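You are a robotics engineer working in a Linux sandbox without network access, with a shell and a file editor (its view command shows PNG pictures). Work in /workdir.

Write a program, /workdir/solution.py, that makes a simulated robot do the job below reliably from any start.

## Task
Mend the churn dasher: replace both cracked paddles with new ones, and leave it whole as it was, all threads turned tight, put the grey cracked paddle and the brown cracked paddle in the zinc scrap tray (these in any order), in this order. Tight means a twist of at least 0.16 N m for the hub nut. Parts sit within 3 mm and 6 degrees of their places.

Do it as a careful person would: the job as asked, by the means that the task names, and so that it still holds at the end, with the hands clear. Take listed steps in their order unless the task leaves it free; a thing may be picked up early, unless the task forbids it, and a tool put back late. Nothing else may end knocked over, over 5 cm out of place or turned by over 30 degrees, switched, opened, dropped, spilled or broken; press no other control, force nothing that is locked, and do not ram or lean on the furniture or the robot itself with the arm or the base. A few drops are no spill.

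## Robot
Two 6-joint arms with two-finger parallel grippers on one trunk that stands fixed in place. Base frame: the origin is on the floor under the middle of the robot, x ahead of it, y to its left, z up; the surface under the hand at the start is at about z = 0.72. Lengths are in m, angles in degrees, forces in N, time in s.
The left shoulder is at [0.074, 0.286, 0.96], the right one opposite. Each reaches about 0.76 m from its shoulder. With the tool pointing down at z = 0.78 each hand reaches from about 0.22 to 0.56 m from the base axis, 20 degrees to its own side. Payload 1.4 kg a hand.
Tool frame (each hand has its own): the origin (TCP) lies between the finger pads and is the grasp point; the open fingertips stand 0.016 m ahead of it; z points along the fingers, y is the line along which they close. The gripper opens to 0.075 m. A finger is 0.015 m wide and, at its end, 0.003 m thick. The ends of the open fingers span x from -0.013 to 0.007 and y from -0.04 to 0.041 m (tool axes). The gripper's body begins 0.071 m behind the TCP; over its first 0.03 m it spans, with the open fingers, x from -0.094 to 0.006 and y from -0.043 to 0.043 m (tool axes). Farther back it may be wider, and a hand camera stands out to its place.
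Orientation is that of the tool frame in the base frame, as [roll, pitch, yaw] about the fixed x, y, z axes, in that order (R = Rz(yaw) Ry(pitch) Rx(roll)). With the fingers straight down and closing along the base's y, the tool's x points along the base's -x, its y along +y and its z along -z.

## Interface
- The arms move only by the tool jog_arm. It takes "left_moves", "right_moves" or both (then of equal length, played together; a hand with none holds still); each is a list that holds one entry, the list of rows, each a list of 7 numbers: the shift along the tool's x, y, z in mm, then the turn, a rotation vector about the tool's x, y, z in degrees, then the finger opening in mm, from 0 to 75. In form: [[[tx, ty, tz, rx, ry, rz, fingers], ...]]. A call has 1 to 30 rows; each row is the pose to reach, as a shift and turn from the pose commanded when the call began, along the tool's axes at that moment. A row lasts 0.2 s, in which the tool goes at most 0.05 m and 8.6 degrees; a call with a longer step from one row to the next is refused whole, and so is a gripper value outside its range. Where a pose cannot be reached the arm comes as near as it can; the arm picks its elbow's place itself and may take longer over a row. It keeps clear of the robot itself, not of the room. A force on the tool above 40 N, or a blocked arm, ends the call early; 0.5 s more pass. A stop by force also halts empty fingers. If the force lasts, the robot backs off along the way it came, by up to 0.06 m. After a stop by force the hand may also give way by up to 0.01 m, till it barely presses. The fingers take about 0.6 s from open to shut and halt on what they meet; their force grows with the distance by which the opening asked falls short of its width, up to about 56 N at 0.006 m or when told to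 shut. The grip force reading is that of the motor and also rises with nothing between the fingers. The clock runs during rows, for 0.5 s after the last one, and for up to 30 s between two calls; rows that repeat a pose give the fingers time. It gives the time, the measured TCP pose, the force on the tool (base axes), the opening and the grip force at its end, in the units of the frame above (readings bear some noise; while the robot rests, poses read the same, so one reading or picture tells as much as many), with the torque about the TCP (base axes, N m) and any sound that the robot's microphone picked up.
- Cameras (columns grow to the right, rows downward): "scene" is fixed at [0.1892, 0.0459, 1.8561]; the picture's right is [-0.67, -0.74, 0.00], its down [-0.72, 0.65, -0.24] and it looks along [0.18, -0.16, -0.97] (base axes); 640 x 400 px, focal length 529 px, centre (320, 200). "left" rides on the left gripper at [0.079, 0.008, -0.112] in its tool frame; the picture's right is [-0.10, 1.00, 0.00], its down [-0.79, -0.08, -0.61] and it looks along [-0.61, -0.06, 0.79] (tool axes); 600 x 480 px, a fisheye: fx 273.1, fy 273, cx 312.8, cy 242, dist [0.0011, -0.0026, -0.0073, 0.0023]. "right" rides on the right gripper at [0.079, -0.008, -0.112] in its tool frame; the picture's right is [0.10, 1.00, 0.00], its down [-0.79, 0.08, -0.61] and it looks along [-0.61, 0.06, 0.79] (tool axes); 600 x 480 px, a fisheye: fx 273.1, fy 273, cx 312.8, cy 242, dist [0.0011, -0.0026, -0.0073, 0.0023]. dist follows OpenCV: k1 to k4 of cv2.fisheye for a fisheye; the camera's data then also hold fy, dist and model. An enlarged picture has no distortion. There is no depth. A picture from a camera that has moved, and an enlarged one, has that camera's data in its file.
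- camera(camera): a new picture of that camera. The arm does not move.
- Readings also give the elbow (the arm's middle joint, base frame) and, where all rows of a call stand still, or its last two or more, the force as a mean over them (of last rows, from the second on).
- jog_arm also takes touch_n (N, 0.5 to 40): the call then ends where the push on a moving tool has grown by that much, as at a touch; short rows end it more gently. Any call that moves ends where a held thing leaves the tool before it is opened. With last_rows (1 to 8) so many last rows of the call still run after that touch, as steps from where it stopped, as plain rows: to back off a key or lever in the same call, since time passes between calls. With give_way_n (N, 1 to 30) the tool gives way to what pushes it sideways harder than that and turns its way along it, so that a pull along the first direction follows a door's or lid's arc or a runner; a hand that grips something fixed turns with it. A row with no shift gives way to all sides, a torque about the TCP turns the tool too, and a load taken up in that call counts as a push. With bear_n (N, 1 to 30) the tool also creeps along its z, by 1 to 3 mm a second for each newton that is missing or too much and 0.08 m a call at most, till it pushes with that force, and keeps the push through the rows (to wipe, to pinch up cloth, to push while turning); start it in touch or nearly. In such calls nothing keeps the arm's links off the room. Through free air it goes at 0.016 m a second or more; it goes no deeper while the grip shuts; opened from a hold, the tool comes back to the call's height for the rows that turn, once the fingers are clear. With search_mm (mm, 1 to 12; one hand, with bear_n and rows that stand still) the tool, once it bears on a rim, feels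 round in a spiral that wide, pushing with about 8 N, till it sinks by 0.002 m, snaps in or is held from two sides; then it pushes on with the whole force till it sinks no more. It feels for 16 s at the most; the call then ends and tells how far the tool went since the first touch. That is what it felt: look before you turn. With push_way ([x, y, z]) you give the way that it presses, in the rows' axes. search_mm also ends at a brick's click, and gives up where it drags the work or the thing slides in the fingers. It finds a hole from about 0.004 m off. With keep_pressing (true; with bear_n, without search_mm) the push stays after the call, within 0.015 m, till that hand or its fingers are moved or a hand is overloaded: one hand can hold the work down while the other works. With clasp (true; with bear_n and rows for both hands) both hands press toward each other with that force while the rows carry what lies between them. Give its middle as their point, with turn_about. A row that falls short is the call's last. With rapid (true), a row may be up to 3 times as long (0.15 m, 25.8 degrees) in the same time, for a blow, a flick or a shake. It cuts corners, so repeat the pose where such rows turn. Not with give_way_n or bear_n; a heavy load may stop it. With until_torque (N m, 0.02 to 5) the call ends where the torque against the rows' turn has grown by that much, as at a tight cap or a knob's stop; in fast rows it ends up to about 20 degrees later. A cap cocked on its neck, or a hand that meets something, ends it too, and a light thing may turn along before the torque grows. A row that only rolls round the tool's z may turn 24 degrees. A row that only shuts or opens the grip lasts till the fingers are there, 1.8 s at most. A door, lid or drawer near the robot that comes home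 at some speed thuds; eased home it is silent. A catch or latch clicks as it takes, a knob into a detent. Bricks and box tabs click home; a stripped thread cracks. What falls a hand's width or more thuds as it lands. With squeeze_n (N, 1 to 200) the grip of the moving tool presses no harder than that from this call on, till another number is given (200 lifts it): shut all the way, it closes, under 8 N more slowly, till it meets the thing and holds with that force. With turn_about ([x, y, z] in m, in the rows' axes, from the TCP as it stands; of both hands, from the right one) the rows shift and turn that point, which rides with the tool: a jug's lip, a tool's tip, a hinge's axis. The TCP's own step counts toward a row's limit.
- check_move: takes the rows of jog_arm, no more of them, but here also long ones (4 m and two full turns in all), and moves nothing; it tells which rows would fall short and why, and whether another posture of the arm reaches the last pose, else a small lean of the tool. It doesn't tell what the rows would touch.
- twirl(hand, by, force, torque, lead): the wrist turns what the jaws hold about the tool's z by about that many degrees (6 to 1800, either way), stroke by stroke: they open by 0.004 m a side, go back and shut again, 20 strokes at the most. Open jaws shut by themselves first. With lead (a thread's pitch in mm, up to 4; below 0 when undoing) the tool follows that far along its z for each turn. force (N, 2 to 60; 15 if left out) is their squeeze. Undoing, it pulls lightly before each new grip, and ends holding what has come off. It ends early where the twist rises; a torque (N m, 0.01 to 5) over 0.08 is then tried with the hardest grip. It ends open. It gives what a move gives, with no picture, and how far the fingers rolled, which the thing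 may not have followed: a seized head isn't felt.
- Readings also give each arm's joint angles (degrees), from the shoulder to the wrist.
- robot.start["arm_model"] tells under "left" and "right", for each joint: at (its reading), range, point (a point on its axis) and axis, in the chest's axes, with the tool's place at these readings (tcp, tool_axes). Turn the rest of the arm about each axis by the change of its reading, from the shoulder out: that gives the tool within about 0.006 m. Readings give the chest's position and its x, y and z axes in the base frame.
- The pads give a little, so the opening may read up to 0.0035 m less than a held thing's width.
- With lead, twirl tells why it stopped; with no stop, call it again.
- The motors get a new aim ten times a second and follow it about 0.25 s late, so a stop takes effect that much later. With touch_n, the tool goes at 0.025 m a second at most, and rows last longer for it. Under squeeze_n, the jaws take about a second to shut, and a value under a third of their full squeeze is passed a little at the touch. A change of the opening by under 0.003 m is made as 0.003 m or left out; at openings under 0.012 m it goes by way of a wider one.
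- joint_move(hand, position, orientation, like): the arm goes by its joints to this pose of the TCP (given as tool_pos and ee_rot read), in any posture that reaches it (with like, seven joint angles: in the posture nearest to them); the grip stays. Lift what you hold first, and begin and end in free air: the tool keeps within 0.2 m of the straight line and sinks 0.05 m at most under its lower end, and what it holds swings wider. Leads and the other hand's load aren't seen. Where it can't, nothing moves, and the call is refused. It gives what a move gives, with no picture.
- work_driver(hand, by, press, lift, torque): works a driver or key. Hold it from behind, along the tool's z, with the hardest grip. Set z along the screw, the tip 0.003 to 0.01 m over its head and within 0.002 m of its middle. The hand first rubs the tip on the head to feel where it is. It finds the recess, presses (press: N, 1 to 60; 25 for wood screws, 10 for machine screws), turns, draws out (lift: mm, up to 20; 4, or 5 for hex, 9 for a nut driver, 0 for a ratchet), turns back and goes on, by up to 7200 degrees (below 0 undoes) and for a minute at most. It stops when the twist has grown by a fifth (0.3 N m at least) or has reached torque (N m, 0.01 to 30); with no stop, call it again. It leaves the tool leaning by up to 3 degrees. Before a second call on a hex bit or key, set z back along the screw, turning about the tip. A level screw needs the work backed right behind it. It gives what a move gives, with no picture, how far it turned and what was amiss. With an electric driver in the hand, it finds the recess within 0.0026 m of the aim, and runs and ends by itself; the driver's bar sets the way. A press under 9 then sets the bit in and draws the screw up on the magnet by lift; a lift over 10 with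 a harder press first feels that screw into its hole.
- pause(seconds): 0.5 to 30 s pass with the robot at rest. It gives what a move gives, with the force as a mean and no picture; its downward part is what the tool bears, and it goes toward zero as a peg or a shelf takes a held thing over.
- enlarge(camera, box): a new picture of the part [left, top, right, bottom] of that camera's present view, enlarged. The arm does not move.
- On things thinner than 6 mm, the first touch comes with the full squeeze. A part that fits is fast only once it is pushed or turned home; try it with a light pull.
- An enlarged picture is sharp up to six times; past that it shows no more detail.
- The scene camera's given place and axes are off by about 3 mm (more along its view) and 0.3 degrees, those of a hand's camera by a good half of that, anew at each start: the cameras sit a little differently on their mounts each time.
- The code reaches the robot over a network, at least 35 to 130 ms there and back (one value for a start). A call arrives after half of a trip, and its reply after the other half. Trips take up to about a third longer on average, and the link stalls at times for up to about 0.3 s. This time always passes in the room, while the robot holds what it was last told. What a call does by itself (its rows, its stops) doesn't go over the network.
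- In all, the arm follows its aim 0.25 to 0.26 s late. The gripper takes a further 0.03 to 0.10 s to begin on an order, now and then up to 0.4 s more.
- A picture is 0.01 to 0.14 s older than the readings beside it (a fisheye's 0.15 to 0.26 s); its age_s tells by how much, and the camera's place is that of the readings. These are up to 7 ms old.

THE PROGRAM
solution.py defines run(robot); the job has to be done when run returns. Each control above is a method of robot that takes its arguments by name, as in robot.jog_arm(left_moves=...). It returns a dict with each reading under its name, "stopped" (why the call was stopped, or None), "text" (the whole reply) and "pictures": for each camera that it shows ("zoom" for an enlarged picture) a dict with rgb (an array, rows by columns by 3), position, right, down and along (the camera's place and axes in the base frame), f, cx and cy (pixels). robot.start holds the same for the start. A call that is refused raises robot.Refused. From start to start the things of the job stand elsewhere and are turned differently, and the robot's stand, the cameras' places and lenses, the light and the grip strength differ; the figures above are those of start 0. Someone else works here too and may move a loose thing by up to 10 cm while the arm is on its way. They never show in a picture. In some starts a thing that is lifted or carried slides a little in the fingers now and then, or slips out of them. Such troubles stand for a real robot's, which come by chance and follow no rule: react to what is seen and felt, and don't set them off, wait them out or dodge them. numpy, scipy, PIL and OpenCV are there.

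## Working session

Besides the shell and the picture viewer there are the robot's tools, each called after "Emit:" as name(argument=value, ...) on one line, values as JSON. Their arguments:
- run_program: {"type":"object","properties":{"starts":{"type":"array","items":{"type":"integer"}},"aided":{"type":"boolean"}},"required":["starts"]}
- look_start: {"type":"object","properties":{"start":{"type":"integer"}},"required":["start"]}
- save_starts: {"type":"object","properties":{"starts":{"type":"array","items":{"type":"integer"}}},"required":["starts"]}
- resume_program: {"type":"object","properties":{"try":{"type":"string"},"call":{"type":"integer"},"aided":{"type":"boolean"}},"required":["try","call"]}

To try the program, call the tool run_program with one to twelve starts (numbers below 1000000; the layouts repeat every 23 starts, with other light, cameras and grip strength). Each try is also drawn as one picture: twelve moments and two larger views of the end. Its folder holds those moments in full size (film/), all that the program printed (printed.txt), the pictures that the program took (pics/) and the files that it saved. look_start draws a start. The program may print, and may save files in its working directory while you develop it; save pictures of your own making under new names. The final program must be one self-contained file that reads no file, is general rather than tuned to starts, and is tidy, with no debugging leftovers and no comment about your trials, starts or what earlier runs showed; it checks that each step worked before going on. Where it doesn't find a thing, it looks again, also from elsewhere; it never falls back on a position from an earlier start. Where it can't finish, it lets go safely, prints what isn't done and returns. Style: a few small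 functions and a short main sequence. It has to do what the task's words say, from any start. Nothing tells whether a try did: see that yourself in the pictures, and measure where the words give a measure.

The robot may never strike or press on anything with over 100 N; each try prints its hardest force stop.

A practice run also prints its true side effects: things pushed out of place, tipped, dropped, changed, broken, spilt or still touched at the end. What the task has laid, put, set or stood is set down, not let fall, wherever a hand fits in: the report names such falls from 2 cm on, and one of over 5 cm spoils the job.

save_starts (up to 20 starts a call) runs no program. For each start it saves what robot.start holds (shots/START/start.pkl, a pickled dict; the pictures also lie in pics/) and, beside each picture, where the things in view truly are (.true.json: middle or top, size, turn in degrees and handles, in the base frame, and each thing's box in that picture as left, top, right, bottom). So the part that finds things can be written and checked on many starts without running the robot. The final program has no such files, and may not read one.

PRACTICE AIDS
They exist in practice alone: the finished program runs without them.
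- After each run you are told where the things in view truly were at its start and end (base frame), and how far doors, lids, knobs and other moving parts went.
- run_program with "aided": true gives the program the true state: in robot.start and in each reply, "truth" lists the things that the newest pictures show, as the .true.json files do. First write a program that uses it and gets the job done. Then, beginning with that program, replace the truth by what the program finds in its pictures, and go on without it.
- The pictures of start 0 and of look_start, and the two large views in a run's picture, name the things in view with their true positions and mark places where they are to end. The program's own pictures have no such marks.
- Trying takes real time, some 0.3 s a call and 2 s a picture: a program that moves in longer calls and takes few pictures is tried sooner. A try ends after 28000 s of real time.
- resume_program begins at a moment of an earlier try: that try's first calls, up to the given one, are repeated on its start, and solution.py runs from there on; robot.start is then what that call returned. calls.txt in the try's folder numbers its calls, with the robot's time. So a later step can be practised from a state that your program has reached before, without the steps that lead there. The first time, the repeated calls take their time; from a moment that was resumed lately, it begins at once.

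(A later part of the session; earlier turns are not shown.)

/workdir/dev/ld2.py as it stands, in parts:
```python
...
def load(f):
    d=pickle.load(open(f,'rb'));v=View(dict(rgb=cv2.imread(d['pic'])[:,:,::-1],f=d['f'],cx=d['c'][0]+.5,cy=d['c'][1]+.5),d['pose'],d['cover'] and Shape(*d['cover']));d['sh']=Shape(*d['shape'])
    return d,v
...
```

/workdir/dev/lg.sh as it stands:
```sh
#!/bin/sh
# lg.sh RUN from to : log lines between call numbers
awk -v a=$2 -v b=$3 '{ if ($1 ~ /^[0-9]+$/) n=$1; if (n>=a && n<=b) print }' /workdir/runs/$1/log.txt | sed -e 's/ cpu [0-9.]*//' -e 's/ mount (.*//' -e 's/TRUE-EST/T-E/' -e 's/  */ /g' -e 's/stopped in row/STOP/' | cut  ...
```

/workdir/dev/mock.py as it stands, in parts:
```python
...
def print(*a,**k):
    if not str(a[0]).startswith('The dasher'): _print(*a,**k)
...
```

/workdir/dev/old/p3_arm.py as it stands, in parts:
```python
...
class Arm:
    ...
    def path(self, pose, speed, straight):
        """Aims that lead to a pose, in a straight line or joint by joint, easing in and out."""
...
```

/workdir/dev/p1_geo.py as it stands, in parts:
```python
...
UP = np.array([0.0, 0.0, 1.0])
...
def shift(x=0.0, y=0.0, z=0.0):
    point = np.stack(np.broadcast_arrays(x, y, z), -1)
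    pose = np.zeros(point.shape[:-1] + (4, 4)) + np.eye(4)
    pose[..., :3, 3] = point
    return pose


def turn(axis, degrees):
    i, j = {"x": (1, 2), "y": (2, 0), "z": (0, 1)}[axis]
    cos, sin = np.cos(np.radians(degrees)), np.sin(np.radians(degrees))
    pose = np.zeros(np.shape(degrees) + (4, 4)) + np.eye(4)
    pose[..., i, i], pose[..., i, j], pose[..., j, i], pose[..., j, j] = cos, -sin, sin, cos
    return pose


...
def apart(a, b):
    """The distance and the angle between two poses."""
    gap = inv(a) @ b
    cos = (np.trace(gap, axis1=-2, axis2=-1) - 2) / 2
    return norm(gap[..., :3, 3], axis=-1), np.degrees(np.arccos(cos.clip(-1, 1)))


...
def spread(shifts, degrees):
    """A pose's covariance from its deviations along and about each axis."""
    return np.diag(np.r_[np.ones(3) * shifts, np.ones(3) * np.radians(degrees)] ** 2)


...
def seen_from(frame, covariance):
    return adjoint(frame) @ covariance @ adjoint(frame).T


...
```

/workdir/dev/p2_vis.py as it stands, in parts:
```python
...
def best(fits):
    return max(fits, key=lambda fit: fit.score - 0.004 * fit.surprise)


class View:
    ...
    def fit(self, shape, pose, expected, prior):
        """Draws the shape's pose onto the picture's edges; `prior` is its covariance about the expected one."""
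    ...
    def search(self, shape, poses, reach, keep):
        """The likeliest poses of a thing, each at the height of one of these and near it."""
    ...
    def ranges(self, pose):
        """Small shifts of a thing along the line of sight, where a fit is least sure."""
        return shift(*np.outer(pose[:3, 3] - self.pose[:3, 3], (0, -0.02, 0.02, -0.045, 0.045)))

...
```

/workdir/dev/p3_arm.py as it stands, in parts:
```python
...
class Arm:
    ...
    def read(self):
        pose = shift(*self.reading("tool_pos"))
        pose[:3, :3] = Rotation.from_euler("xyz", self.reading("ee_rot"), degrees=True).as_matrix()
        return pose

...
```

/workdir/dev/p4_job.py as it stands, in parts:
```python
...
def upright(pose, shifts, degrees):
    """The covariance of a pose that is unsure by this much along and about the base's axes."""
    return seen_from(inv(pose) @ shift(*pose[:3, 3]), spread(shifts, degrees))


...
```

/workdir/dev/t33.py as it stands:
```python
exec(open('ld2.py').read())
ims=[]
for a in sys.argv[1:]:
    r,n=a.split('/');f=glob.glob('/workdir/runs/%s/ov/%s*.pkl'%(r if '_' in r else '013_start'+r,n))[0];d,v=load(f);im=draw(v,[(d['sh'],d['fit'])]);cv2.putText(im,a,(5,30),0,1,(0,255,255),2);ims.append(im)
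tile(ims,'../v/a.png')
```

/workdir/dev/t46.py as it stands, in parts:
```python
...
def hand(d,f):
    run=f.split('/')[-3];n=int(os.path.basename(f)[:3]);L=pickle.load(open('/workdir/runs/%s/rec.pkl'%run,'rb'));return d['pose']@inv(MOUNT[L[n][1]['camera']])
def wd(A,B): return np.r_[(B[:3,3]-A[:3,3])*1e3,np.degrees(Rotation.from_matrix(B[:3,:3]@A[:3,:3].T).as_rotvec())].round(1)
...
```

```bash
cd /workdir/dev; grep -n '!!!' ../runs/022_start211/log.txt; sh lg.sh 022_start211 140 260 170
```

```text
162:!!! the new paddle does not go in
193:!!! the new paddle does not go in
140 240.2 l set_down<fit_new 3 [342.9 137.7 796.4|-179.3 19.8 120.0] err (0.2 1.3 6.7|0.4 0.5 0.3) q [115.] F [ 0. 2. 12.] Mz -0.03 op 8.3 
141 241.0 l release<set_down<fit_new 1 [343.2 137.9 797.1|-179.3 19.8 120.0] err (0.3 0.2 0.7|-0.0 0.0 0.0) q [115.] F [1. 0. 4.] Mz 0.02 op 8.3 
142 242.4 l fingers<release<set_down<fit_new 1 [343.5 138.1 797.6|-179.3 19.8 120.1] err (0.6 0.4 1.2|-0.0 0.0 0.1) q [115.] F [1. 0. 0.] Mz 0.00 op 36.2 
143 243.6 l back_off<release<set_down<fit_new 3 [345.7 137.0 830.2|-179.6 20.2 120.0] err (2.1 -1.1 2.6|-0.2 -0.4 -0.0) q [112.] F [ 0. -0. -2.] Mz 0.01 op 36.2 
144 244.8 l back_off<release<set_down<fit_new 3 [341.2 141.9 860.6|-179.7 20.2 119.8] err (0.9 -2.1 4.2|-0.1 -0.5 -0.2) q [110.] F [ 1. -0. -1.] Mz -0.01 op 36.2 
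 LOOK new paddle #146 [0.77 0.75 0.73] n256 d(0.4 0.0 1.1|-0.2 -0.2 0.3) 
147 249.7 l withdraw<travel<pick<fit_new 14 [243.3 500.6 981.5|179.6 0.4 -150.1] err (3.3 0.6 1.5|0.5 -0.1 -0.1) q [83.] F [ 0. -0. -2.] Mz -0.04 op 36.2 
148 255.6 r travel<pick<fit_new 26 [349.3 133.0 858.5|-178.9 29.8 -59.1] err (2.1 3.3 4.1|0.5 -0.7 0.0) q [35.] F [-4. -6. -0.] Mz -0.01 op 36.0 
 LOOK new paddle #150 [0.54 0.5 0.3 ] n297 d(-1.0 2.7 -1.1|0.1 -0.2 0.0) 
151 258.5 r move<descend<pick<fit_new 4 [341.0 141.3 834.1|-179.4 30.1 -59.2] err (-0.2 0.3 2.1|0.4 -0.0 0.2) q [38.] F [2. 1. 1.] Mz 0.00 op 36.0 
152 259.2 r move<descend<pick<fit_new 1 [340.8 142.3 832.7|-179.4 29.5 -59.5] err (-0.3 1.4 0.7|-0.1 -0.3 -0.2) q [37.] F [-6. -6. -1.] Mz -0.02 op 36.0 
153 260.5 r move<descend<pick<fit_new 3 [340.0 139.4 811.0|179.9 29.7 -59.6] err (-1.1 -1.5 -3.0|-0.2 0.3 0.1) q [40.] F [ 1. 2. -0.] Mz -0.02 op 36.0 
154 261.3 r move<descend<pick<fit_new 1 [343.2 140.8 814.3|-179.6 30.0 -59.4] err (2.0 -0.1 0.3|0.3 0.1 0.1) q [39.] F [-3. -3. -1.] Mz 0.00 op 36.0 
155 262.3 r move<descend<pick<fit_new 2 [342.2 140.5 800.5|-178.8 29.9 -59.1] err (1.1 -0.5 4.5|0.6 -0.6 -0.1) q [43.] F [ 0. -0. 1.] Mz 0.01 op 36.0 
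156 263.2 r move<descend<pick<fit_new 1 [340.5 139.7 798.5|-179.5 29.6 -59.5] err (-0.7 -1.3 2.5|-0.0 -0.2 -0.0) q [43.] F [-5. -6. 0.] Mz 0.05 op 36.0 
157 264.6 r fingers<pick<fit_new 1 [340.2 140.4 798.9|-179.8 29.5 -59.5] err (-1.0 -0.5 2.9|-0.2 0.0 0.1) q [42.] F [-3. -4. 0.] Mz 0.05 op 8.1 
158 266.4 r pick<fit_new 6 [338.9 139.6 844.1|179.3 29.2 -59.9] err (-1.3 -0.8 -4.7|-0.7 0.5 0.0) q [34.] F [-1. -0. -2.] Mz 0.00 op 8.1 
 INSPECT new paddle #160 [0.64 0.63 0.58] n204 d(0.7 0.4 -0.2|0.2 -0.4 -0.1) 
161 273.2 r travel<mate<fit_new 23 [418.6 -315.3 950.5|179.1 29.1 -135.6] err (-2.1 -0.5 -2.6|-0.1 1.0 -0.2) q [85.] F [-1. 0. 2.] Mz 0.06 op 8.0 
 LOOK dasher #163 [0.62 0.61 0.37] n446 d(-0.1 2.1 -0.3|0.7 0.2 -0.2) off [ 0.2 1.3 -0.4 -4.9 0.3 -5.2]
 INSPECT new paddle #164 [0.52 0.45 0.44] n207 d(-0.8 -0.3 -3.2|-5.1 4.9 0.4) 
165 277.3 r move<enter<mate<fit_new 6 [420.3 -318.5 942.4|179.0 37.1 -135.8] err (1.3 -0.7 2.0|-0.1 0.1 0.1) q [92.] F [ 3. -1. 1.] Mz -0.04 op 8.0 
166 278.0 r move<enter<mate<fit_new 1 [419.1 -318.3 939.9|178.9 37.3 -135.8] err (0.1 -0.5 -0.5|0.1 0.0 0.2) q [93.] F [ 3. -1. -0.] Mz -0.02 op 8.0 
167 279.2 r enter<mate<fit_new 3 [419.7 -317.6 933.5|178.6 37.5 -136.5] err (0.6 0.2 6.2|0.4 0.0 -0.4) q [94.] F [-1. -3. 7.] Mz 0.04 op 8.0 
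168 280.2 r move<enter<mate<fit_new 2 [418.4 -316.7 939.2|178.6 37.4 -136.4] err (0.3 1.6 -1.1|0.3 0.1 -0.2) q [94.] F [-0. -1. -2.] Mz -0.02 op 8.0 
169 280.9 r move<enter<mate<fit_new 1 [420.0 -317.9 942.5|179.3 37.5 -135.7] err (1.9 0.4 2.1|0.0 -0.3 0.0) q [93.] F [ 0. 2. -2.] Mz -0.02 op 8.0 
170 282.3 r enter<mate<fit_new 4 [418.2 -318.9 925.7|179.4 37.1 -135.7] err (0.1 -0.6 -1.7|-0.3 -0.2 -0.1) q [96.] F [0. 0. 1.] Mz -0.04 op 8.0 
171 283.3 r enter<mate<fit_new 2 [418.2 -318.6 914.8|179.0 37.2 -135.6] err (-0.0 0.5 -0.6|-0.0 0.0 0.3) q [97.] F [-0. -1. 1.] Mz -0.05 op 8.0 
172 284.9 r press_home<mate<fit_new 9 [417.9 -319.1 910.9|179.0 38.1 -135.7] err (-0.3 -0.5 70.8|0.7 -0.7 -0.0) q [99.] F [-0. 1. -0.] Mz 0.02 op 8.0 STOP 4 (right hand):
173 287.0 r press_home<mate<fit_new 9 [418.3 -319.7 910.1|178.7 38.8 -135.9] err (0.4 -0.6 77.2|0.6 -0.3 -0.1) q [99.] F [-0. 1. -0.] Mz 0.01 op 8.0 STOP 4 (right hand): 
174 289.3 r press_home<mate<fit_new 10 [418.3 -318.6 909.6|179.2 40.7 -136.0] err (-0.0 1.1 84.7|1.1 -1.7 -0.4) q [101.] F [-0. 1. -0.] Mz 0.03 op 8.0 STOP 5 (right hand)
175 291.1 r mate<fit_new 6 [417.9 -319.2 963.0|179.2 39.6 -135.9] err (-0.4 -0.6 -1.8|-0.8 0.8 0.1) q [91.] F [-0. 1. -3.] Mz 0.04 op 8.0 
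176 293.9 r withdraw<travel<set_down<set_aside 10 [242.7 -499.1 978.3|-179.1 -0.3 149.9] err (2.7 0.9 -1.7|-0.6 0.8 -0.1) q [79.] F [ 1. -1. 1.] Mz -0.01 op 8.0 
179 299.1 r travel<set_down<set_aside<mate<fit 15 [267.1 -147.5 847.5|178.8 36.7 -90.6] err (-2.8 0.4 -4.1|-0.3 0.3 0.2) q [126.] F [ 0. -1. 2.] Mz -0.01 op 8.0 
 INSPECT new paddle #181 [0.6 0.49 0.48] n213 d(-0.1 -0.9 -7.8|2.6 0.6 0.0) 
182 302.1 r move<set_down<set_aside<mate<fit_n 3 [268.7 -146.6 821.1|179.5 34.2 -90.5] err (-0.8 -1.6 -0.5|-0.2 0.4 0.0) q [128.] F [-1. -1. 1.] Mz -0.03 op 8.0 
183 303.4 r set_down<set_aside<mate<fit_new 4 [268.8 -144.9 809.4|179.2 34.4 -91.2] err (-0.8 0.1 6.7|-0.0 0.7 -0.6) q [129.] F [-1. -4. 12.] Mz 0.08 op 8.0 
184 304.2 r release<set_down<set_aside<mate<fi 1 [268.6 -144.8 809.4|179.3 34.4 -91.2] err (-0.2 0.1 0.0|-0.0 -0.1 -0.0) q [129.] F [ 1. -2. 4.] Mz 0.02 op 8.0 
185 305.2 r fingers<release<set_down<set_aside 1 [267.7 -145.4 807.9|178.9 34.3 -91.5] err (-1.0 -0.5 -1.5|-0.1 0.3 -0.0) q [129.] F [-0. -1. 1.] Mz 0.00 op 36.0 
186 306.4 r back_off<release<set_down<set_asid 3 [271.0 -142.8 841.4|-179.6 34.9 -90.4] err (3.3 2.6 3.6|0.6 -1.3 0.2) q [126.] F [-0. 1. -2.] Mz 0.02 op 36.0 
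187 307.6 r back_off<release<set_down<set_asid 3 [271.0 -154.9 867.3|180.0 34.7 -90.8] err (3.1 1.8 2.9|0.4 -0.9 0.0) q [123.] F [-2. 1. -1.] Mz -0.03 op 36.0 
 LOOK new paddle #189 [0.54 0.32] n296 d(-0.7 -1.4 0.1|-0.3 0.1 -0.5) 
!!! the new paddle does not go in
190 312.8 r withdraw<travel<pick<fit_new 13 [240.0 -503.3 981.7|-180.0 0.7 149.7] err (-0.0 -3.3 1.7|-0.4 -0.6 -0.3) q [79.] F [-1. 1. -1.] Mz -0.01 op 36.0 
193 317.8 r travel<pick<fit_new 14 [269.1 -149.9 856.8|-179.6 20.2 -90.4] err (1.0 1.9 1.9|0.4 -0.5 -0.0) q [118.] F [ 3. 1. -0.] Mz 0.00 op 36.0 
 LOOK new paddle #195 [0.53 0.52 0.36] n298 d(0.3 -1.2 0.4|-0.4 -0.1 -0.1) 
196 320.6 r move<descend<pick<fit_new 3 [268.2 -146.4 831.2|179.9 19.3 -90.7] err (-0.2 -0.4 -1.4|0.0 0.0 -0.1) q [121.] F [ 1. -1. 2.] Mz 0.02 op 36.0 
197 321.6 r move<descend<pick<fit_new 2 [266.4 -146.0 814.8|179.8 19.2 -90.8] err (-2.0 0.0 0.2|-0.1 0.1 -0.0) q [122.] F [0. 0. 2.] Mz -0.02 op 36.0 
198 322.6 r move<descend<pick<fit_new 2 [267.6 -145.4 797.4|179.6 19.1 -90.8] err (-0.9 0.6 0.8|-0.2 0.3 -0.1) q [124.] F [-0. 1. 1.] Mz -0.05 op 36.0 
199 323.6 r fingers<pick<fit_new 1 [267.4 -146.0 795.7|179.8 19.1 -90.8] err (-1.0 0.0 -0.9|-0.2 0.1 -0.1) q [124.] F [-0. 2. 2.] Mz -0.03 op 8.0 
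200 325.3 r pick<fit_new 6 [271.6 -146.2 847.8|-179.3 19.8 -90.9] err (4.2 -0.2 2.1|0.7 -0.8 -0.4) q [119.] F [ 1. 0. -2.] Mz 0.01 op 8.0 
 INSPECT new paddle #202 [0.58 0.57 0.42] n187 d(0.7 2.3 -1.0|0.2 -0.4 0.1) 
203 330.7 r travel<mate<fit_new 14 [419.5 -322.8 950.9|179.7 19.4 -136.1] err (-0.7 -6.4 0.9|-0.6 0.1 -0.8) q [77.] F [-2. 1. -1.] Mz 0.00 op 8.1 
 LOOK dasher #205 [0.62 0.44] n433 d(-0.1 -1.1 0.4|-0.1 0.1 0.2) off [ 0.2 1.2 -0.4 -4.8 0.3 -5.4]
 INSPECT new paddle #206 [0.53 0.51 0.5 ] n195 d(-3.6 -3.2 -1.2|-5.4 5.5 0.1) 
207 335.1 r move<enter<mate<fit_new 6 [421.5 -315.5 937.2|179.4 27.7 -134.7] err (0.5 1.2 1.0|0.1 -0.3 0.6) q [85.] F [ 2. -1. 0.] Mz -0.02 op 8.1 
208 335.9 r move<enter<mate<fit_new 1 [421.1 -317.8 936.3|179.4 27.5 -135.3] err (0.1 -1.1 0.0|-0.0 -0.1 -0.0) q [85.] F [-2. 0. 1.] Mz 0.09 op 8.1 
209 337.0 r enter<mate<fit_new 3 [420.2 -317.1 920.4|178.6 27.0 -135.9] err (-0.8 -0.4 -2.8|0.1 0.7 -0.2) q [88.] F [ 1. -1. 2.] Mz 0.03 op 8.1 
210 338.0 r enter<mate<fit_new 2 [419.6 -316.5 911.2|179.1 27.1 -135.5] err (-0.2 0.6 -0.0|-0.1 0.3 -0.1) q [90.] F [ 2. -0. 1.] Mz -0.07 op 8.1 
211 340.1 r press_home<mate<fit_new 9 [419.9 -317.3 903.3|179.3 27.1 -135.2] err (0.3 -0.8 67.3|-0.1 -0.1 0.2) q [91.] F [ 2. 1. -2.] Mz 0.02 op 8.1 STOP 4 (right hand): 
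212 342.1 r press_home<mate<fit_new 9 [419.7 -316.4 902.0|179.7 27.4 -134.9] err (-0.2 1.0 73.0|-0.0 -0.4 0.2) q [92.] F [ 0. 2. -1.] Mz -0.01 op 8.1 STOP 4 (right hand):
213 344.5 r press_home<mate<fit_new 9 [419.1 -315.7 900.9|-179.5 28.2 -134.8] err (-0.6 0.7 80.0|0.1 -1.1 -0.3) q [93.] F [-0. 1. -1.] Mz -0.03 op 8.1 STOP 5 (right hand)
214 346.5 r mate<fit_new 7 [420.0 -316.1 959.1|-179.7 27.5 -134.8] err (0.9 -0.4 -2.1|-0.4 0.6 0.0) q [82.] F [ 2. -0. -1.] Mz -0.03 op 8.1 
215 349.2 r withdraw<travel<set_down<set_aside 10 [241.2 -502.0 978.8|-179.0 0.3 150.1] err (1.2 -2.0 -1.2|-1.0 0.2 0.1) q [79.] F [ 3. -1. 2.] Mz 0.01 op 8.1 
218 354.3 r travel<set_down<set_aside<mate<fit 14 [269.8 -143.5 845.0|179.0 27.5 -60.4] err (-2.9 1.4 -2.0|0.0 0.4 0.2) q [112.] F [-0. 0. -0.] Mz 0.00 op 8.1 
 INSPECT new paddle #220 [0.59 0.58 0.57] n193 d(0.5 -0.7 -0.7|2.8 1.9 -0.0) 
221 357.6 r move<set_down<set_aside<mate<fit_n 4 [271.2 -143.4 808.5|179.5 23.8 -60.5] err (0.0 -0.8 -1.3|-0.2 0.1 -0.1) q [116.] F [ 1. -0. -0.] Mz 0.03 op 8.1 
222 358.8 r set_down<set_aside<mate<fit_new 3 [271.5 -143.5 797.0|179.3 23.7 -60.9] err (0.3 -0.9 6.2|-0.4 0.2 -0.4) q [117.] F [ 1. -1. 10.] Mz 0.07 op 8.1 
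223 359.5 r release<set_down<set_aside<mate<fi 1 [271.6 -143.6 797.0|179.3 23.7 -60.7] err (0.2 -0.1 -0.0|-0.0 -0.0 0.2) q [117.] F [ 1. -0. 4.] Mz 0.05 op 8.1 
224 360.5 r fingers<release<set_down<set_aside 1 [270.7 -143.3 795.8|179.0 23.8 -61.0] err (-0.8 0.2 -1.2|-0.1 0.3 0.0) q [117.] F [-1. 0. 0.] Mz 0.01 op 36.1 
225 361.7 r back_off<release<set_down<set_asid 3 [273.6 -140.1 829.0|-179.8 24.1 -60.4] err (2.9 3.2 3.1|0.8 -0.8 0.1) q [114.] F [ 0. -0. -1.] Mz 0.03 op 36.1 
226 362.9 r back_off<release<set_down<set_asid 3 [279.0 -149.1 857.1|-179.5 23.7 -60.4] err (4.0 1.1 3.0|0.6 -1.3 -0.0) q [111.] F [ 0. 0. -2.] Mz -0.01 op 36.1 
 LOOK new paddle #228 [0.58 0.38 0.25] n298 d(-0.9 0.2 -0.5|-0.3 0.1 -0.2) 
!!! the new paddle does not go in
229 368.1 r withdraw<travel<pick<fit_new 14 [242.4 -500.3 976.8|-179.7 0.2 149.9] err (2.4 -0.3 -3.2|-0.4 -0.1 -0.1) q [79.] F [-1. 2. -0.] Mz 0.02 op 36.1 
232 373.1 r travel<pick<fit_new 14 [278.2 -152.9 850.7|179.8 30.0 -60.4] err (1.9 -0.2 -2.1|0.2 0.0 -0.1) q [111.] F [-2. -0. 0.] Mz -0.01 op 36.1 
 LOOK new paddle #234 [0.62 0.61 0.59] n297 d(-0.3 -0.4 -0.1|0.1 0.0 -0.1) 
235 375.9 r move<descend<pick<fit_new 3 [271.5 -144.5 831.7|-179.8 30.0 -60.2] err (0.5 0.0 0.3|0.2 -0.3 0.0) q [114.] F [ 0. -0. 1.] Mz 0.01 op 36.1 
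236 376.9 r move<descend<pick<fit_new 2 [269.0 -141.2 812.8|179.5 30.2 -60.2] err (-2.0 3.3 -0.6|0.1 0.3 0.4) q [115.] F [0. 0. 1.] Mz 0.02 op 36.1 
237 377.8 r move<descend<pick<fit_new 1 [275.0 -145.2 815.9|-179.0 29.8 -59.8] err (3.9 -0.7 2.5|0.5 -1.0 0.0) q [116.] F [ 4. 0. -1.] Mz 0.00 op 36.1 
238 378.9 r move<descend<pick<fit_new 3 [269.1 -143.3 794.9|179.1 29.7 -60.8] err (-2.0 1.3 -0.5|-0.4 0.4 0.0) q [117.] F [ 1. -0. 1.] Mz -0.01 op 36.1 
239 379.9 r fingers<pick<fit_new 1 [269.5 -144.5 794.2|179.1 29.7 -61.0] err (-1.5 0.0 -1.2|-0.4 0.4 -0.2) q [117.] F [-0. 0. 0.] Mz 0.00 op 8.0 
240 381.7 r pick<fit_new 6 [272.6 -143.9 844.9|179.7 29.7 -60.9] err (3.1 0.6 0.7|0.2 -0.5 -0.2) q [112.] F [-0. 0. -2.] Mz -0.03 op 8.0 
 INSPECT new paddle #242 [0.63 0.61 0.49] n199 d(0.4 0.3 0.2|-0.0 -0.6 -0.0) 
243 386.7 r travel<mate<fit_new 13 [420.4 -315.6 951.0|179.1 29.8 -135.5] err (-2.1 -0.4 2.2|-0.2 0.4 -0.3) q [85.] F [-1. 0. 1.] Mz 0.01 op 8.0 
 LOOK dasher #245 [0.61 0.57 0.55] n444 d(-0.2 1.3 -0.5|0.2 -0.1 -0.1) off [ 0.2 1.2 -0.4 -4.9 0.2 -5.4]
 INSPECT new paddle #246 [0.56 0.49 0.47] n199 d(-0.0 0.1 -0.1|-0.1 0.2 -0.0) 
247 390.7 r move<enter<mate<fit_new 4 [421.3 -314.6 932.5|178.8 30.1 -135.6] err (-0.7 -0.2 -0.9|0.0 0.6 -0.2) q [88.] F [ 0. -0. 2.] Mz 0.02 op 8.0 
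248 391.9 r enter<mate<fit_new 3 [421.9 -315.2 919.7|179.0 30.6 -135.5] err (-0.1 -0.8 -0.8|0.2 0.1 -0.2) q [91.] F [0. 0. 1.] Mz -0.02 op 8.0 
249 393.0 r enter<mate<fit_new 2 [422.4 -314.2 907.0|179.4 30.8 -134.8] err (0.6 1.0 -1.4|0.1 -0.3 0.3) q [93.] F [-2. 1. -1.] Mz -0.03 op 8.0 
250 396.6 r press_home<mate<fit_new 9 [422.9 -313.7 837.9|179.3 30.6 -134.6] err (0.5 0.4 4.8|-0.1 0.2 0.2) q [101.] F [-1. 0. 6.] Mz 0.01 op 8.0 
251 397.4 r release<mate<fit_new 1 [422.9 -313.5 838.0|179.3 30.6 -134.6] err (-0.0 0.2 0.1|0.0 0.0 0.0) q [101.] F [-1. -1. 4.] Mz 0.00 op 8.0 
252 398.4 r fingers<release<mate<fit_new 1 [422.9 -313.5 837.9|179.3 30.6 -134.6] err (-0.0 0.2 0.0|0.0 0.0 0.0) q [101.] F [-1. -1. 1.] Mz 0.05 op 36.0 
253 399.6 r back_off<release<mate<fit_new 3 [424.6 -315.3 871.5|-180.0 31.1 -134.5] err (1.6 -1.8 3.6|-0.0 -0.9 -0.3) q [98.] F [-2. 1. -2.] Mz -0.06 op 36.0 
254 400.8 r back_off<release<mate<fit_new 3 [419.0 -322.0 898.0|-179.8 31.3 -134.2] err (3.0 -1.0 2.9|-0.0 -1.1 -0.1) q [95.] F [ 1. 0. -1.] Mz -0.03 op 36.0 
 LOOK dasher #256 [0.58 0.57 0.54] n726 d(0.7 -0.4 -0.6|0.1 -0.2 -0.2) off [ 0.2 1.2 -0.5 -5. 0.2 -5.4]
 GAUGE new paddle #257 [0.74 0.38 0.35] n249 d(-0.5 -0.3 0.7|0.1 -0.3 0.2) => 0.7 
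===== fit_new 1 at call 257
258 406.1 r withdraw<travel<pick<fit_new 9 [239.5 -501.3 984.6|-179.8 1.1 150.0] err (-0.5 -1.3 4.6|-0.7 -0.9 0.0) q [79.] F [ 2. -2. -0.] Mz 0.04 op 36.0 
259 409.4 l travel<pick<fit_new 13 [513.5 262.9 867.5|179.9 20.2 -177.2] err (1.5 -1.5 1.6|0.1 -0.2 -0.1) q [74.] F [-4. 2. -1.] Mz -0.05 op 36.2 
 LOOK paddle rest #261 [0.57 0.54 0.53] n477 d(-0.8 0.6 0.4|-0.0 -0.0 -0.1) off [ 0. 1.4 0.2 2. 0.4 -0. ]
 LOOK new paddle #262 [0.59 0.54 0.48] n221 d(0.3 0.2 -0.1|0.2 -0.3 0.4) 
```

```bash
cd /workdir/runs; grep -h 'INSPECT' 018_*/log.txt 020_*/log.txt 022_*/log.txt | wc -l; for f in 018_*/log.txt 020_*/log.txt 022_*/log.txt; do grep -H INSPECT $f | python3 -c "
import sys,re
for l in sys.stdin:
    m=re.search(r'd\(([^|]*)\|([^)]*)\)',l)
    if not m: continue
    a=[float(x) for x in m.group(1).split()];b=[float(x) for x in m.group(2).split()]
    if max(map(abs,a))>2.5 or max(map(abs,b))>3: print(l.split('/')[0],re.sub(' +',' ',l.split('INSPECT')[1].split('cpu')[0]))
"; done
```

```text
568
018_start102  new paddle #193 [0.71 0.64 0.6 ] n182 d(0.5 -1.2 -3.4|-2.0 -0.8 -0.0) 
018_start102  new paddle #216 [0.58 0.55 0.54] n198 d(-4.4 4.1 -4.9|2.2 1.8 0.9) 
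018_start102  new paddle #261 [0.65 0.55 0.53] n195 d(2.3 -3.9 0.8|-2.6 -1.4 -0.4) 
018_start103  hub nut #87 [0.47 0.46 0.37] n107 d(-0.4 0.7 -3.4|0.4 0.1 0.0) 
018_start103  new paddle #179 [0.7 0.56 0.54] n193 d(-0.3 -2.7 4.1|1.3 -0.3 -0.2) 
018_start105  hub nut #104 [0.45 0.44 0.24] n102 d(0.9 2.6 2.5|0.5 0.1 0.0) 
018_start105  new paddle #253 [0.57 0.54 0.53] n200 d(-2.1 2.0 -3.8|-0.5 -0.7 0.3) 
018_start107  hub nut #86 [0.52 0.51 0.23] n110 d(-0.5 0.4 -2.6|-0.7 -0.3 0.0) 
018_start120  hub nut #72 [0.49 0.13] n110 d(0.6 -1.7 -2.8|-0.7 -0.7 -0.0) 
018_start120  new paddle #166 [0.58 0.55 0.52] n193 d(-0.1 -2.7 4.4|1.2 0.4 0.3) 
018_start120  new paddle #228 [0.66 0.63 0.58] n186 d(0.0 -3.1 4.7|1.3 0.2 0.1) 
018_start122  new paddle #170 [0.7 0.55 0.54] n172 d(1.0 -2.3 -3.7|1.2 0.8 -0.0) 
018_start122  new paddle #216 [0.66 0.59 0.58] n179 d(3.1 0.4 -5.2|-0.3 1.7 0.2) 
018_start129  grey paddle #113 [0.67 0.66 0.61] n207 d(-0.1 -0.1 -5.4|0.6 1.0 -0.3) 
018_start51  brown paddle #116 [0.66 0.59 0.58] n154 d(-8.3 6.7 -15.1|17.6 18.3 1.0) 
018_start51  new paddle #165 [0.69 0.67 0.62] n195 d(1.6 -1.9 4.6|1.2 0.3 -0.5) 
020_start200  hub nut #69 [0.45 0.44 0.4 ] n104 d(-0.5 -0.5 -1.3|3.3 0.3 0.0) 
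020_start200  brown paddle #117 [0.62 0.54 0.53] n213 d(-4.2 2.2 -5.4|1.2 2.5 0.1) 
020_start200  new paddle #142 [0.71 0.65 0.62] n178 d(-0.8 -1.1 -3.7|-3.2 2.3 -0.1) 
020_start204  hub nut #272 [0.43 0.41 0.11] n103 d(0.5 0.9 0.1|3.3 -1.7 0.0) 
020_start204  grey paddle #382 [0.68 0.33 0.31] n234 d(0.6 1.2 -19.0|0.9 -0.1 -0.1) 
020_start208  brown paddle #392 [0.68 0.49 0.28] n253 d(-0.2 0.2 -8.1|0.1 0.4 0.2) 
020_start51  hub nut #72 [0.47 0.15] n110 d(0.6 -0.7 -2.8|-0.2 -0.2 -0.1) 
022_start209  grey paddle #91 [0.66 0.61 0.57] n187 d(0.6 1.1 -4.3|-0.9 0.6 -0.1) 
022_start209  new paddle #218 [0.61 0.6 0.56] n210 d(-3.9 3.7 -6.8|1.7 2.1 -0.2) 
022_start210  new paddle #154 [0.74 0.64 0.6 ] n195 d(-0.0 -2.8 4.6|1.1 0.2 0.1) 
022_start210  new paddle #205 [0.66 0.65 0.62] n194 d(-0.2 -1.8 4.6|2.1 0.6 -0.1) 
022_start211  new paddle #164 [0.52 0.45 0.44] n207 d(-0.8 -0.3 -3.2|-5.1 4.9 0.4) 
022_start211  new paddle #181 [0.6 0.49 0.48] n213 d(-0.1 -0.9 -7.8|2.6 0.6 0.0) 
022_start211  new paddle #206 [0.53 0.51 0.5 ] n195 d(-3.6 -3.2 -1.2|-5.4 5.5 0.1) 
022_start211  new paddle #298 [0.53 0.51 0.5 ] n200 d(-1.5 1.9 -6.2|1.0 0.8 0.5) 
022_start213  grey paddle #91 [0.5 0.49 0.43] n203 d(0.6 1.3 -8.4|-4.7 4.4 -0.4) 
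022_start213  grey paddle #94 [0.72 0.62 0.61] n205 d(-0.2 0.4 -1.7|-2.9 -4.7 -0.2) 
022_start213  brown paddle #114 [0.71 0.63 0.5 ] n207 d(-0.1 0.8 -7.2|0.3 0.4 -0.4) 
022_start213  new paddle #160 [0.74 0.7 0.65] n189 d(-0.4 -4.0 4.8|1.4 -0.1 -0.3) 
022_start213  new paddle #213 [0.75 0.7 0.57] n188 d(-0.8 -2.8 4.3|1.2 0.5 0.1) 
022_start213  new paddle #217 [0.7 0.63 0.59] n193 d(-0.2 -0.2 -5.0|-0.2 0.4 -0.4) 
022_start215  brown paddle #113 [0.68 0.57 0.56] n197 d(-2.7 1.8 -3.4|1.8 2.3 0.5) 
022_start215  new paddle #161 [0.57 0.52 0.51] n202 d(-0.8 -0.5 -5.6|0.7 -0.5 -0.1) 
022_start215  new paddle #207 [0.7 0.68 0.66] n186 d(0.9 -2.0 4.4|1.4 0.3 -0.6) 
022_start215  grey paddle #343 [0.71 0.7 0.62] n195 d(-2.1 1.3 -8.2|1.4 3.1 -0.0) 
022_start215  grey paddle #365 [0.73 0.72 0.63] n249 d(-0.4 -0.3 -1.8|3.6 -0.0 -0.7) 
022_start216  hub nut #76 [0.5] n106 d(0.3 0.6 -2.7|-0.2 -0.2 -0.1) 
022_start216  new paddle #223 [0.66 0.6 0.58] n198 d(2.2 -1.8 -3.4|1.4 1.6 -0.5) 
022_start217  hub nut #68 [0.49 0.48 0.47] n106 d(-0.3 -0.4 -2.7|-1.1 0.5 0.1) 
022_start51  new paddle #162 [0.66 0.6 0.59] n195 d(0.7 -1.0 -4.7|0.1 0.1 0.0) 
022_start51  new paddle #219 [0.58 0.52 0.51] n195 d(-1.2 1.1 -4.7|0.3 0.1 0.0) 
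```

```bash
cd /workdir/dev; cat > t58.py <<'EOF'
exec(open('t46.py').read().split("if __name__")[0])
from multiprocessing import Pool
def insp(v,sh,H,P,sw,margin=0.04):
    place=inv(H)@P
    prior=seen_from(inv(place),spread((0.004,0.0015,0.004),(1,sw,1)))+upright(P,0.007*UP,0)
    swung=H@turn('y',np.arange(-15,16,3))@place
    slid=(shift(z=np.arange(-0.018,0.007,0.003))[:,None]@swung).reshape(-1,4,4)
    starts=[P,*v.search(sh,slid,0.01,10)]
    if sw<7: starts+=list(shift(z=[-0.003,-0.006,-0.009])@P)
    fits=[v.fit(sh,s,P,prior) for s in starts]
    fits+=[v.fit(sh,s,P,prior) for s in v.ranges(P)@best(fits).pose]
    return (best(fits) if best(fits).score>fits[0].score+margin else fits[0]),fits
def one(a):
    r,n=a.split('/');f=glob.glob('/workdir/runs/%s/ov/%s*.pkl'%(r,n[:3]))[0];d,v=load(f);H=hand(d,f);P=d['start']
    o=a
    for sw in 7,3,1.5:
        ft,fits=insp(v,d['sh'],H,P,sw);o+='\n   sw%.1f %.2f s%.0f %s'%(sw,ft.score,ft.surprise,wd(P,ft.pose))
    return o
if __name__=='__main__':
    with Pool(2) as p:
        for r in p.imap(one,sys.argv[1:]): print(r,flush=True)
EOF
OMP_NUM_THREADS=1 python3 t58.py 022_start211/164 022_start211/206 022_start211/181 022_start211/220 022_start211/298 022_start213/091 022_start213/094 018_start51/116 022_start215/343 022_start209/218 018_start102/216 018_start102/261 020_start200/142; OMP_NUM_THREADS=1 python3 t33.py 022_start211/160 022_start211/164 022_start211/181 022_start211/202 022_start211/206 022_start211/220
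```

```text
022_start211/164
   sw7.0 0.52 s2 [-0.8 -0.3 -3.2 -5.1  4.9  0.4]
   sw3.0 0.52 s7 [-0.8 -0.3 -3.2 -5.1  4.9  0.4]
   sw1.5 0.54 s3 [-1.2 -0.8 -4.5 -1.8  1.9  0.3]
022_start211/206
   sw7.0 0.54 s2 [-4.5 -4.3 -1.6 -2.5  2.8  0.1]
   sw3.0 0.54 s2 [-3.6 -3.4 -2.3 -2.2  2.4 -0.1]
   sw1.5 0.54 s5 [-3.7 -3.4 -2.3 -2.1  2.3 -0.1]
022_start211/181
   sw7.0 0.60 s2 [-0.1 -0.9 -7.8  2.6  0.6  0. ]
   sw3.0 0.60 s3 [-0.1 -0.9 -7.8  2.5  0.6  0. ]
   sw1.5 0.60 s5 [-0.1 -0.9 -7.8  2.5  0.6  0. ]
022_start211/220
   sw7.0 0.59 s1 [ 0.5 -0.7 -0.7  2.8  1.9 -0. ]
   sw3.0 0.59 s2 [-0.5  0.7 -1.3  3.1  2.  -0.1]
   sw1.5 0.51 s0 [-0.   0.  -0.4  0.7  0.5 -0. ]
022_start211/298
   sw7.0 0.53 s1 [-1.6  1.9 -6.1  1.   0.8  0.4]
   sw3.0 0.56 s1 [-2.8  2.8 -4.3  0.4 -0.1  0.2]
   sw1.5 0.56 s1 [-2.8  2.8 -4.3  0.4 -0.1  0.2]
022_start213/091
   sw7.0 0.50 s3 [ 0.6  1.3 -8.4 -4.7  4.4 -0.4]
   sw3.0 0.66 s3 [  0.    1.1 -10.   -0.9   0.3  -0.7]
   sw1.5 0.65 s3 [  0.    1.1 -10.   -0.9   0.3  -0.7]
022_start213/094
   sw7.0 0.72 s2 [-0.2  0.4 -1.7 -2.9 -4.7 -0.2]
   sw3.0 0.72 s5 [-0.2  0.4 -1.7 -2.9 -4.7 -0.2]
   sw1.5 0.58 s1 [ 0.1  0.4  0.2 -0.3  0.7 -0.1]
018_start51/116
   sw7.0 0.59 s0 [-0.9  0.4  0.3 -0.2  0.4 -0.1]
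   sw3.0 0.59 s0 [-0.9  0.4  0.3 -0.2  0.4 -0.1]
   sw1.5 0.59 s0 [-0.9  0.4  0.3 -0.2  0.4 -0.1]
022_start215/343
   sw7.0 0.71 s1 [-2.1  1.3 -8.2  1.4  3.1 -0. ]
   sw3.0 0.71 s2 [-3.6  2.  -5.6  1.1  2.1 -0. ]
   sw1.5 0.71 s3 [-3.6  2.  -5.6  1.1  2.1 -0. ]
022_start209/218
   sw7.0 0.61 s2 [-3.9  3.7 -6.8  1.7  2.1 -0.2]
   sw3.0 0.61 s3 [-3.9  3.7 -6.8  1.7  2.1 -0.2]
   sw1.5 0.61 s5 [-4.   3.7 -6.7  1.7  2.1 -0.2]
018_start102/216
   sw7.0 0.71 s1 [-1.1  1.  -4.4  0.1 -0.3  0.6]
   sw3.0 0.71 s1 [-1.1  1.  -4.4  0.1 -0.3  0.6]
   sw1.5 0.71 s1 [-1.1  1.  -4.4  0.1 -0.3  0.6]
018_start102/261
   sw7.0 0.65 s1 [ 2.3 -3.9  0.8 -2.6 -1.4 -0.4]
   sw3.0 0.65 s2 [ 2.3 -3.9  0.8 -2.6 -1.4 -0.4]
   sw1.5 0.65 s5 [ 2.3 -3.9  0.8 -2.6 -1.4 -0.4]
020_start200/142
   sw7.0 0.71 s1 [-0.8 -1.  -3.7 -3.2  2.3 -0.1]
   sw3.0 0.71 s2 [-0.8 -1.1 -3.7 -3.1  2.3 -0.1]
   sw1.5 0.71 s7 [-0.8 -1.1 -3.7 -3.1  2.2 -0.1]
```

View /workdir/v/a.png

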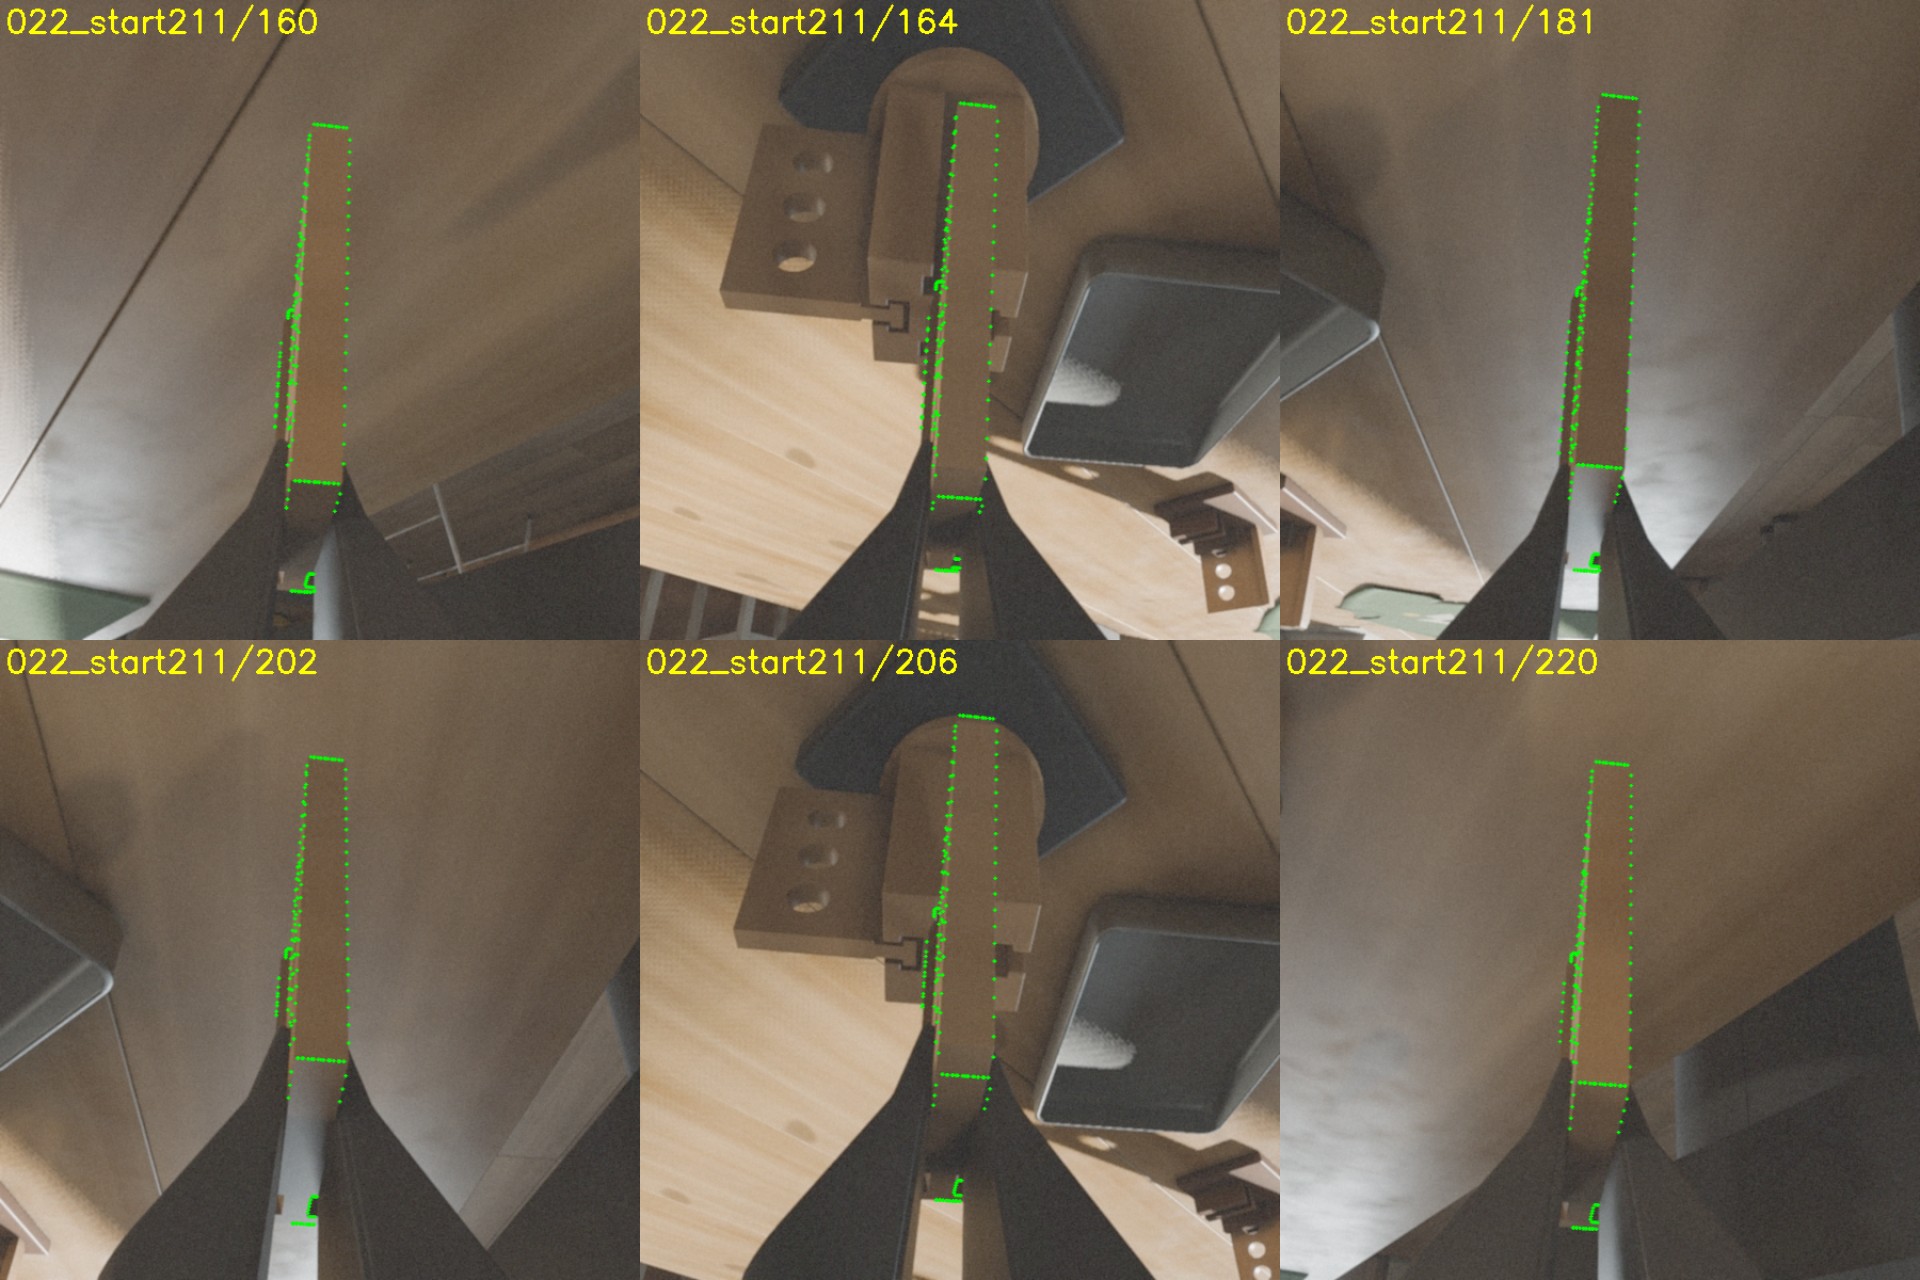

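```bash
cd /workdir/dev; cat > t59.py <<'EOF'
exec(open('t46.py').read().split("if __name__")[0])
from multiprocessing import Pool
def insp(v,sh,H,P,sw):
    place=inv(H)@P
    prior=seen_from(inv(place),spread((0.004,0.0015,0.004),(1,sw,1)))+upright(P,0.007*UP,0)
    swung=H@turn('y',np.arange(-15,16,3))@place
    slid=(shift(z=np.arange(-0.018,0.007,0.003))[:,None]@swung).reshape(-1,4,4)
    starts=[*(shift(z=[0,-0.003,-0.006,-0.009])@P),*v.search(sh,slid,0.01,10)]
    fits=[v.fit(sh,s,P,prior) for s in starts]
    fits+=[v.fit(sh,s,P,prior) for s in v.ranges(P)[1:]@best(fits).pose]
    return (best(fits) if best(fits).score>fits[0].score+0.04 else fits[0])
def one(f):
    d,v=load(f);H=hand(d,f);P=d['start']
    ft=insp(v,d['sh'],H,P,2.2);g=apart(ft.pose,d['fit'])
    if g[0]>0.002 or g[1]>1.5: return '%s/%s old %.2f %s new %.2f %s'%(f.split('/')[-3],os.path.basename(f)[:-4],d['score'],wd(P,d['fit']),ft.score,wd(P,ft.pose))
if __name__=='__main__':
    F=sorted(glob.glob('/workdir/runs/02[02]_*/ov/*inspect*.pkl'));print(len(F))
    with Pool(2) as p:
        for r in p.imap(one,F):
            if r: print(r,flush=True)
EOF
OMP_NUM_THREADS=1 timeout 570 python3 t59.py
```

```text
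334
020_start203/163_inspect_new_paddle old 0.54 [ 0.5  0.7 -1.  -0.8  0.4  0.1] new 0.53 [-0.3 -0.4  0.5 -0.  -0.1  0. ]
020_start204/146_inspect_brown_paddle old 0.59 [ 1.7  0.7 -1.3 -1.4  2.5 -0.2] new 0.57 [-1.2 -0.7  1.5  0.  -0.4 -0.3]
022_start211/164_inspect_new_paddle old 0.52 [-0.8 -0.3 -3.2 -5.1  4.9  0.4] new 0.56 [-1.2 -0.9 -4.5 -1.8  1.9  0.1]
022_start211/206_inspect_new_paddle old 0.53 [-3.6 -3.2 -1.2 -5.4  5.5  0.1] new 0.54 [-3.6 -3.4 -2.3 -2.1  2.4 -0.1]
022_start211/298_inspect_new_paddle old 0.53 [-1.5  1.9 -6.2  1.   0.8  0.5] new 0.56 [-2.8  2.8 -4.3  0.4 -0.1  0.2]
022_start212/114_inspect_brown_paddle old 0.57 [-0.  -0.   0.   0.1 -0.   0. ] new 0.53 [ 0.2 -0.1  0.6  0.9  1.9  0.1]
022_start213/091_inspect_grey_paddle old 0.50 [ 0.6  1.3 -8.4 -4.7  4.4 -0.4] new 0.65 [  0.    1.1 -10.   -0.9   0.3  -0.7]
022_start215/343_inspect_grey_paddle old 0.71 [-2.1  1.3 -8.2  1.4  3.1 -0. ] new 0.71 [-3.6  2.  -5.6  1.1  2.1 -0. ]
022_start216/219_inspect_new_paddle old 0.61 [ 0.2 -2.4  2.4  1.8  0.   0.3] new 0.66 [-0.1  0.8 -0.9 -0.2 -0.4 -0.2]
```

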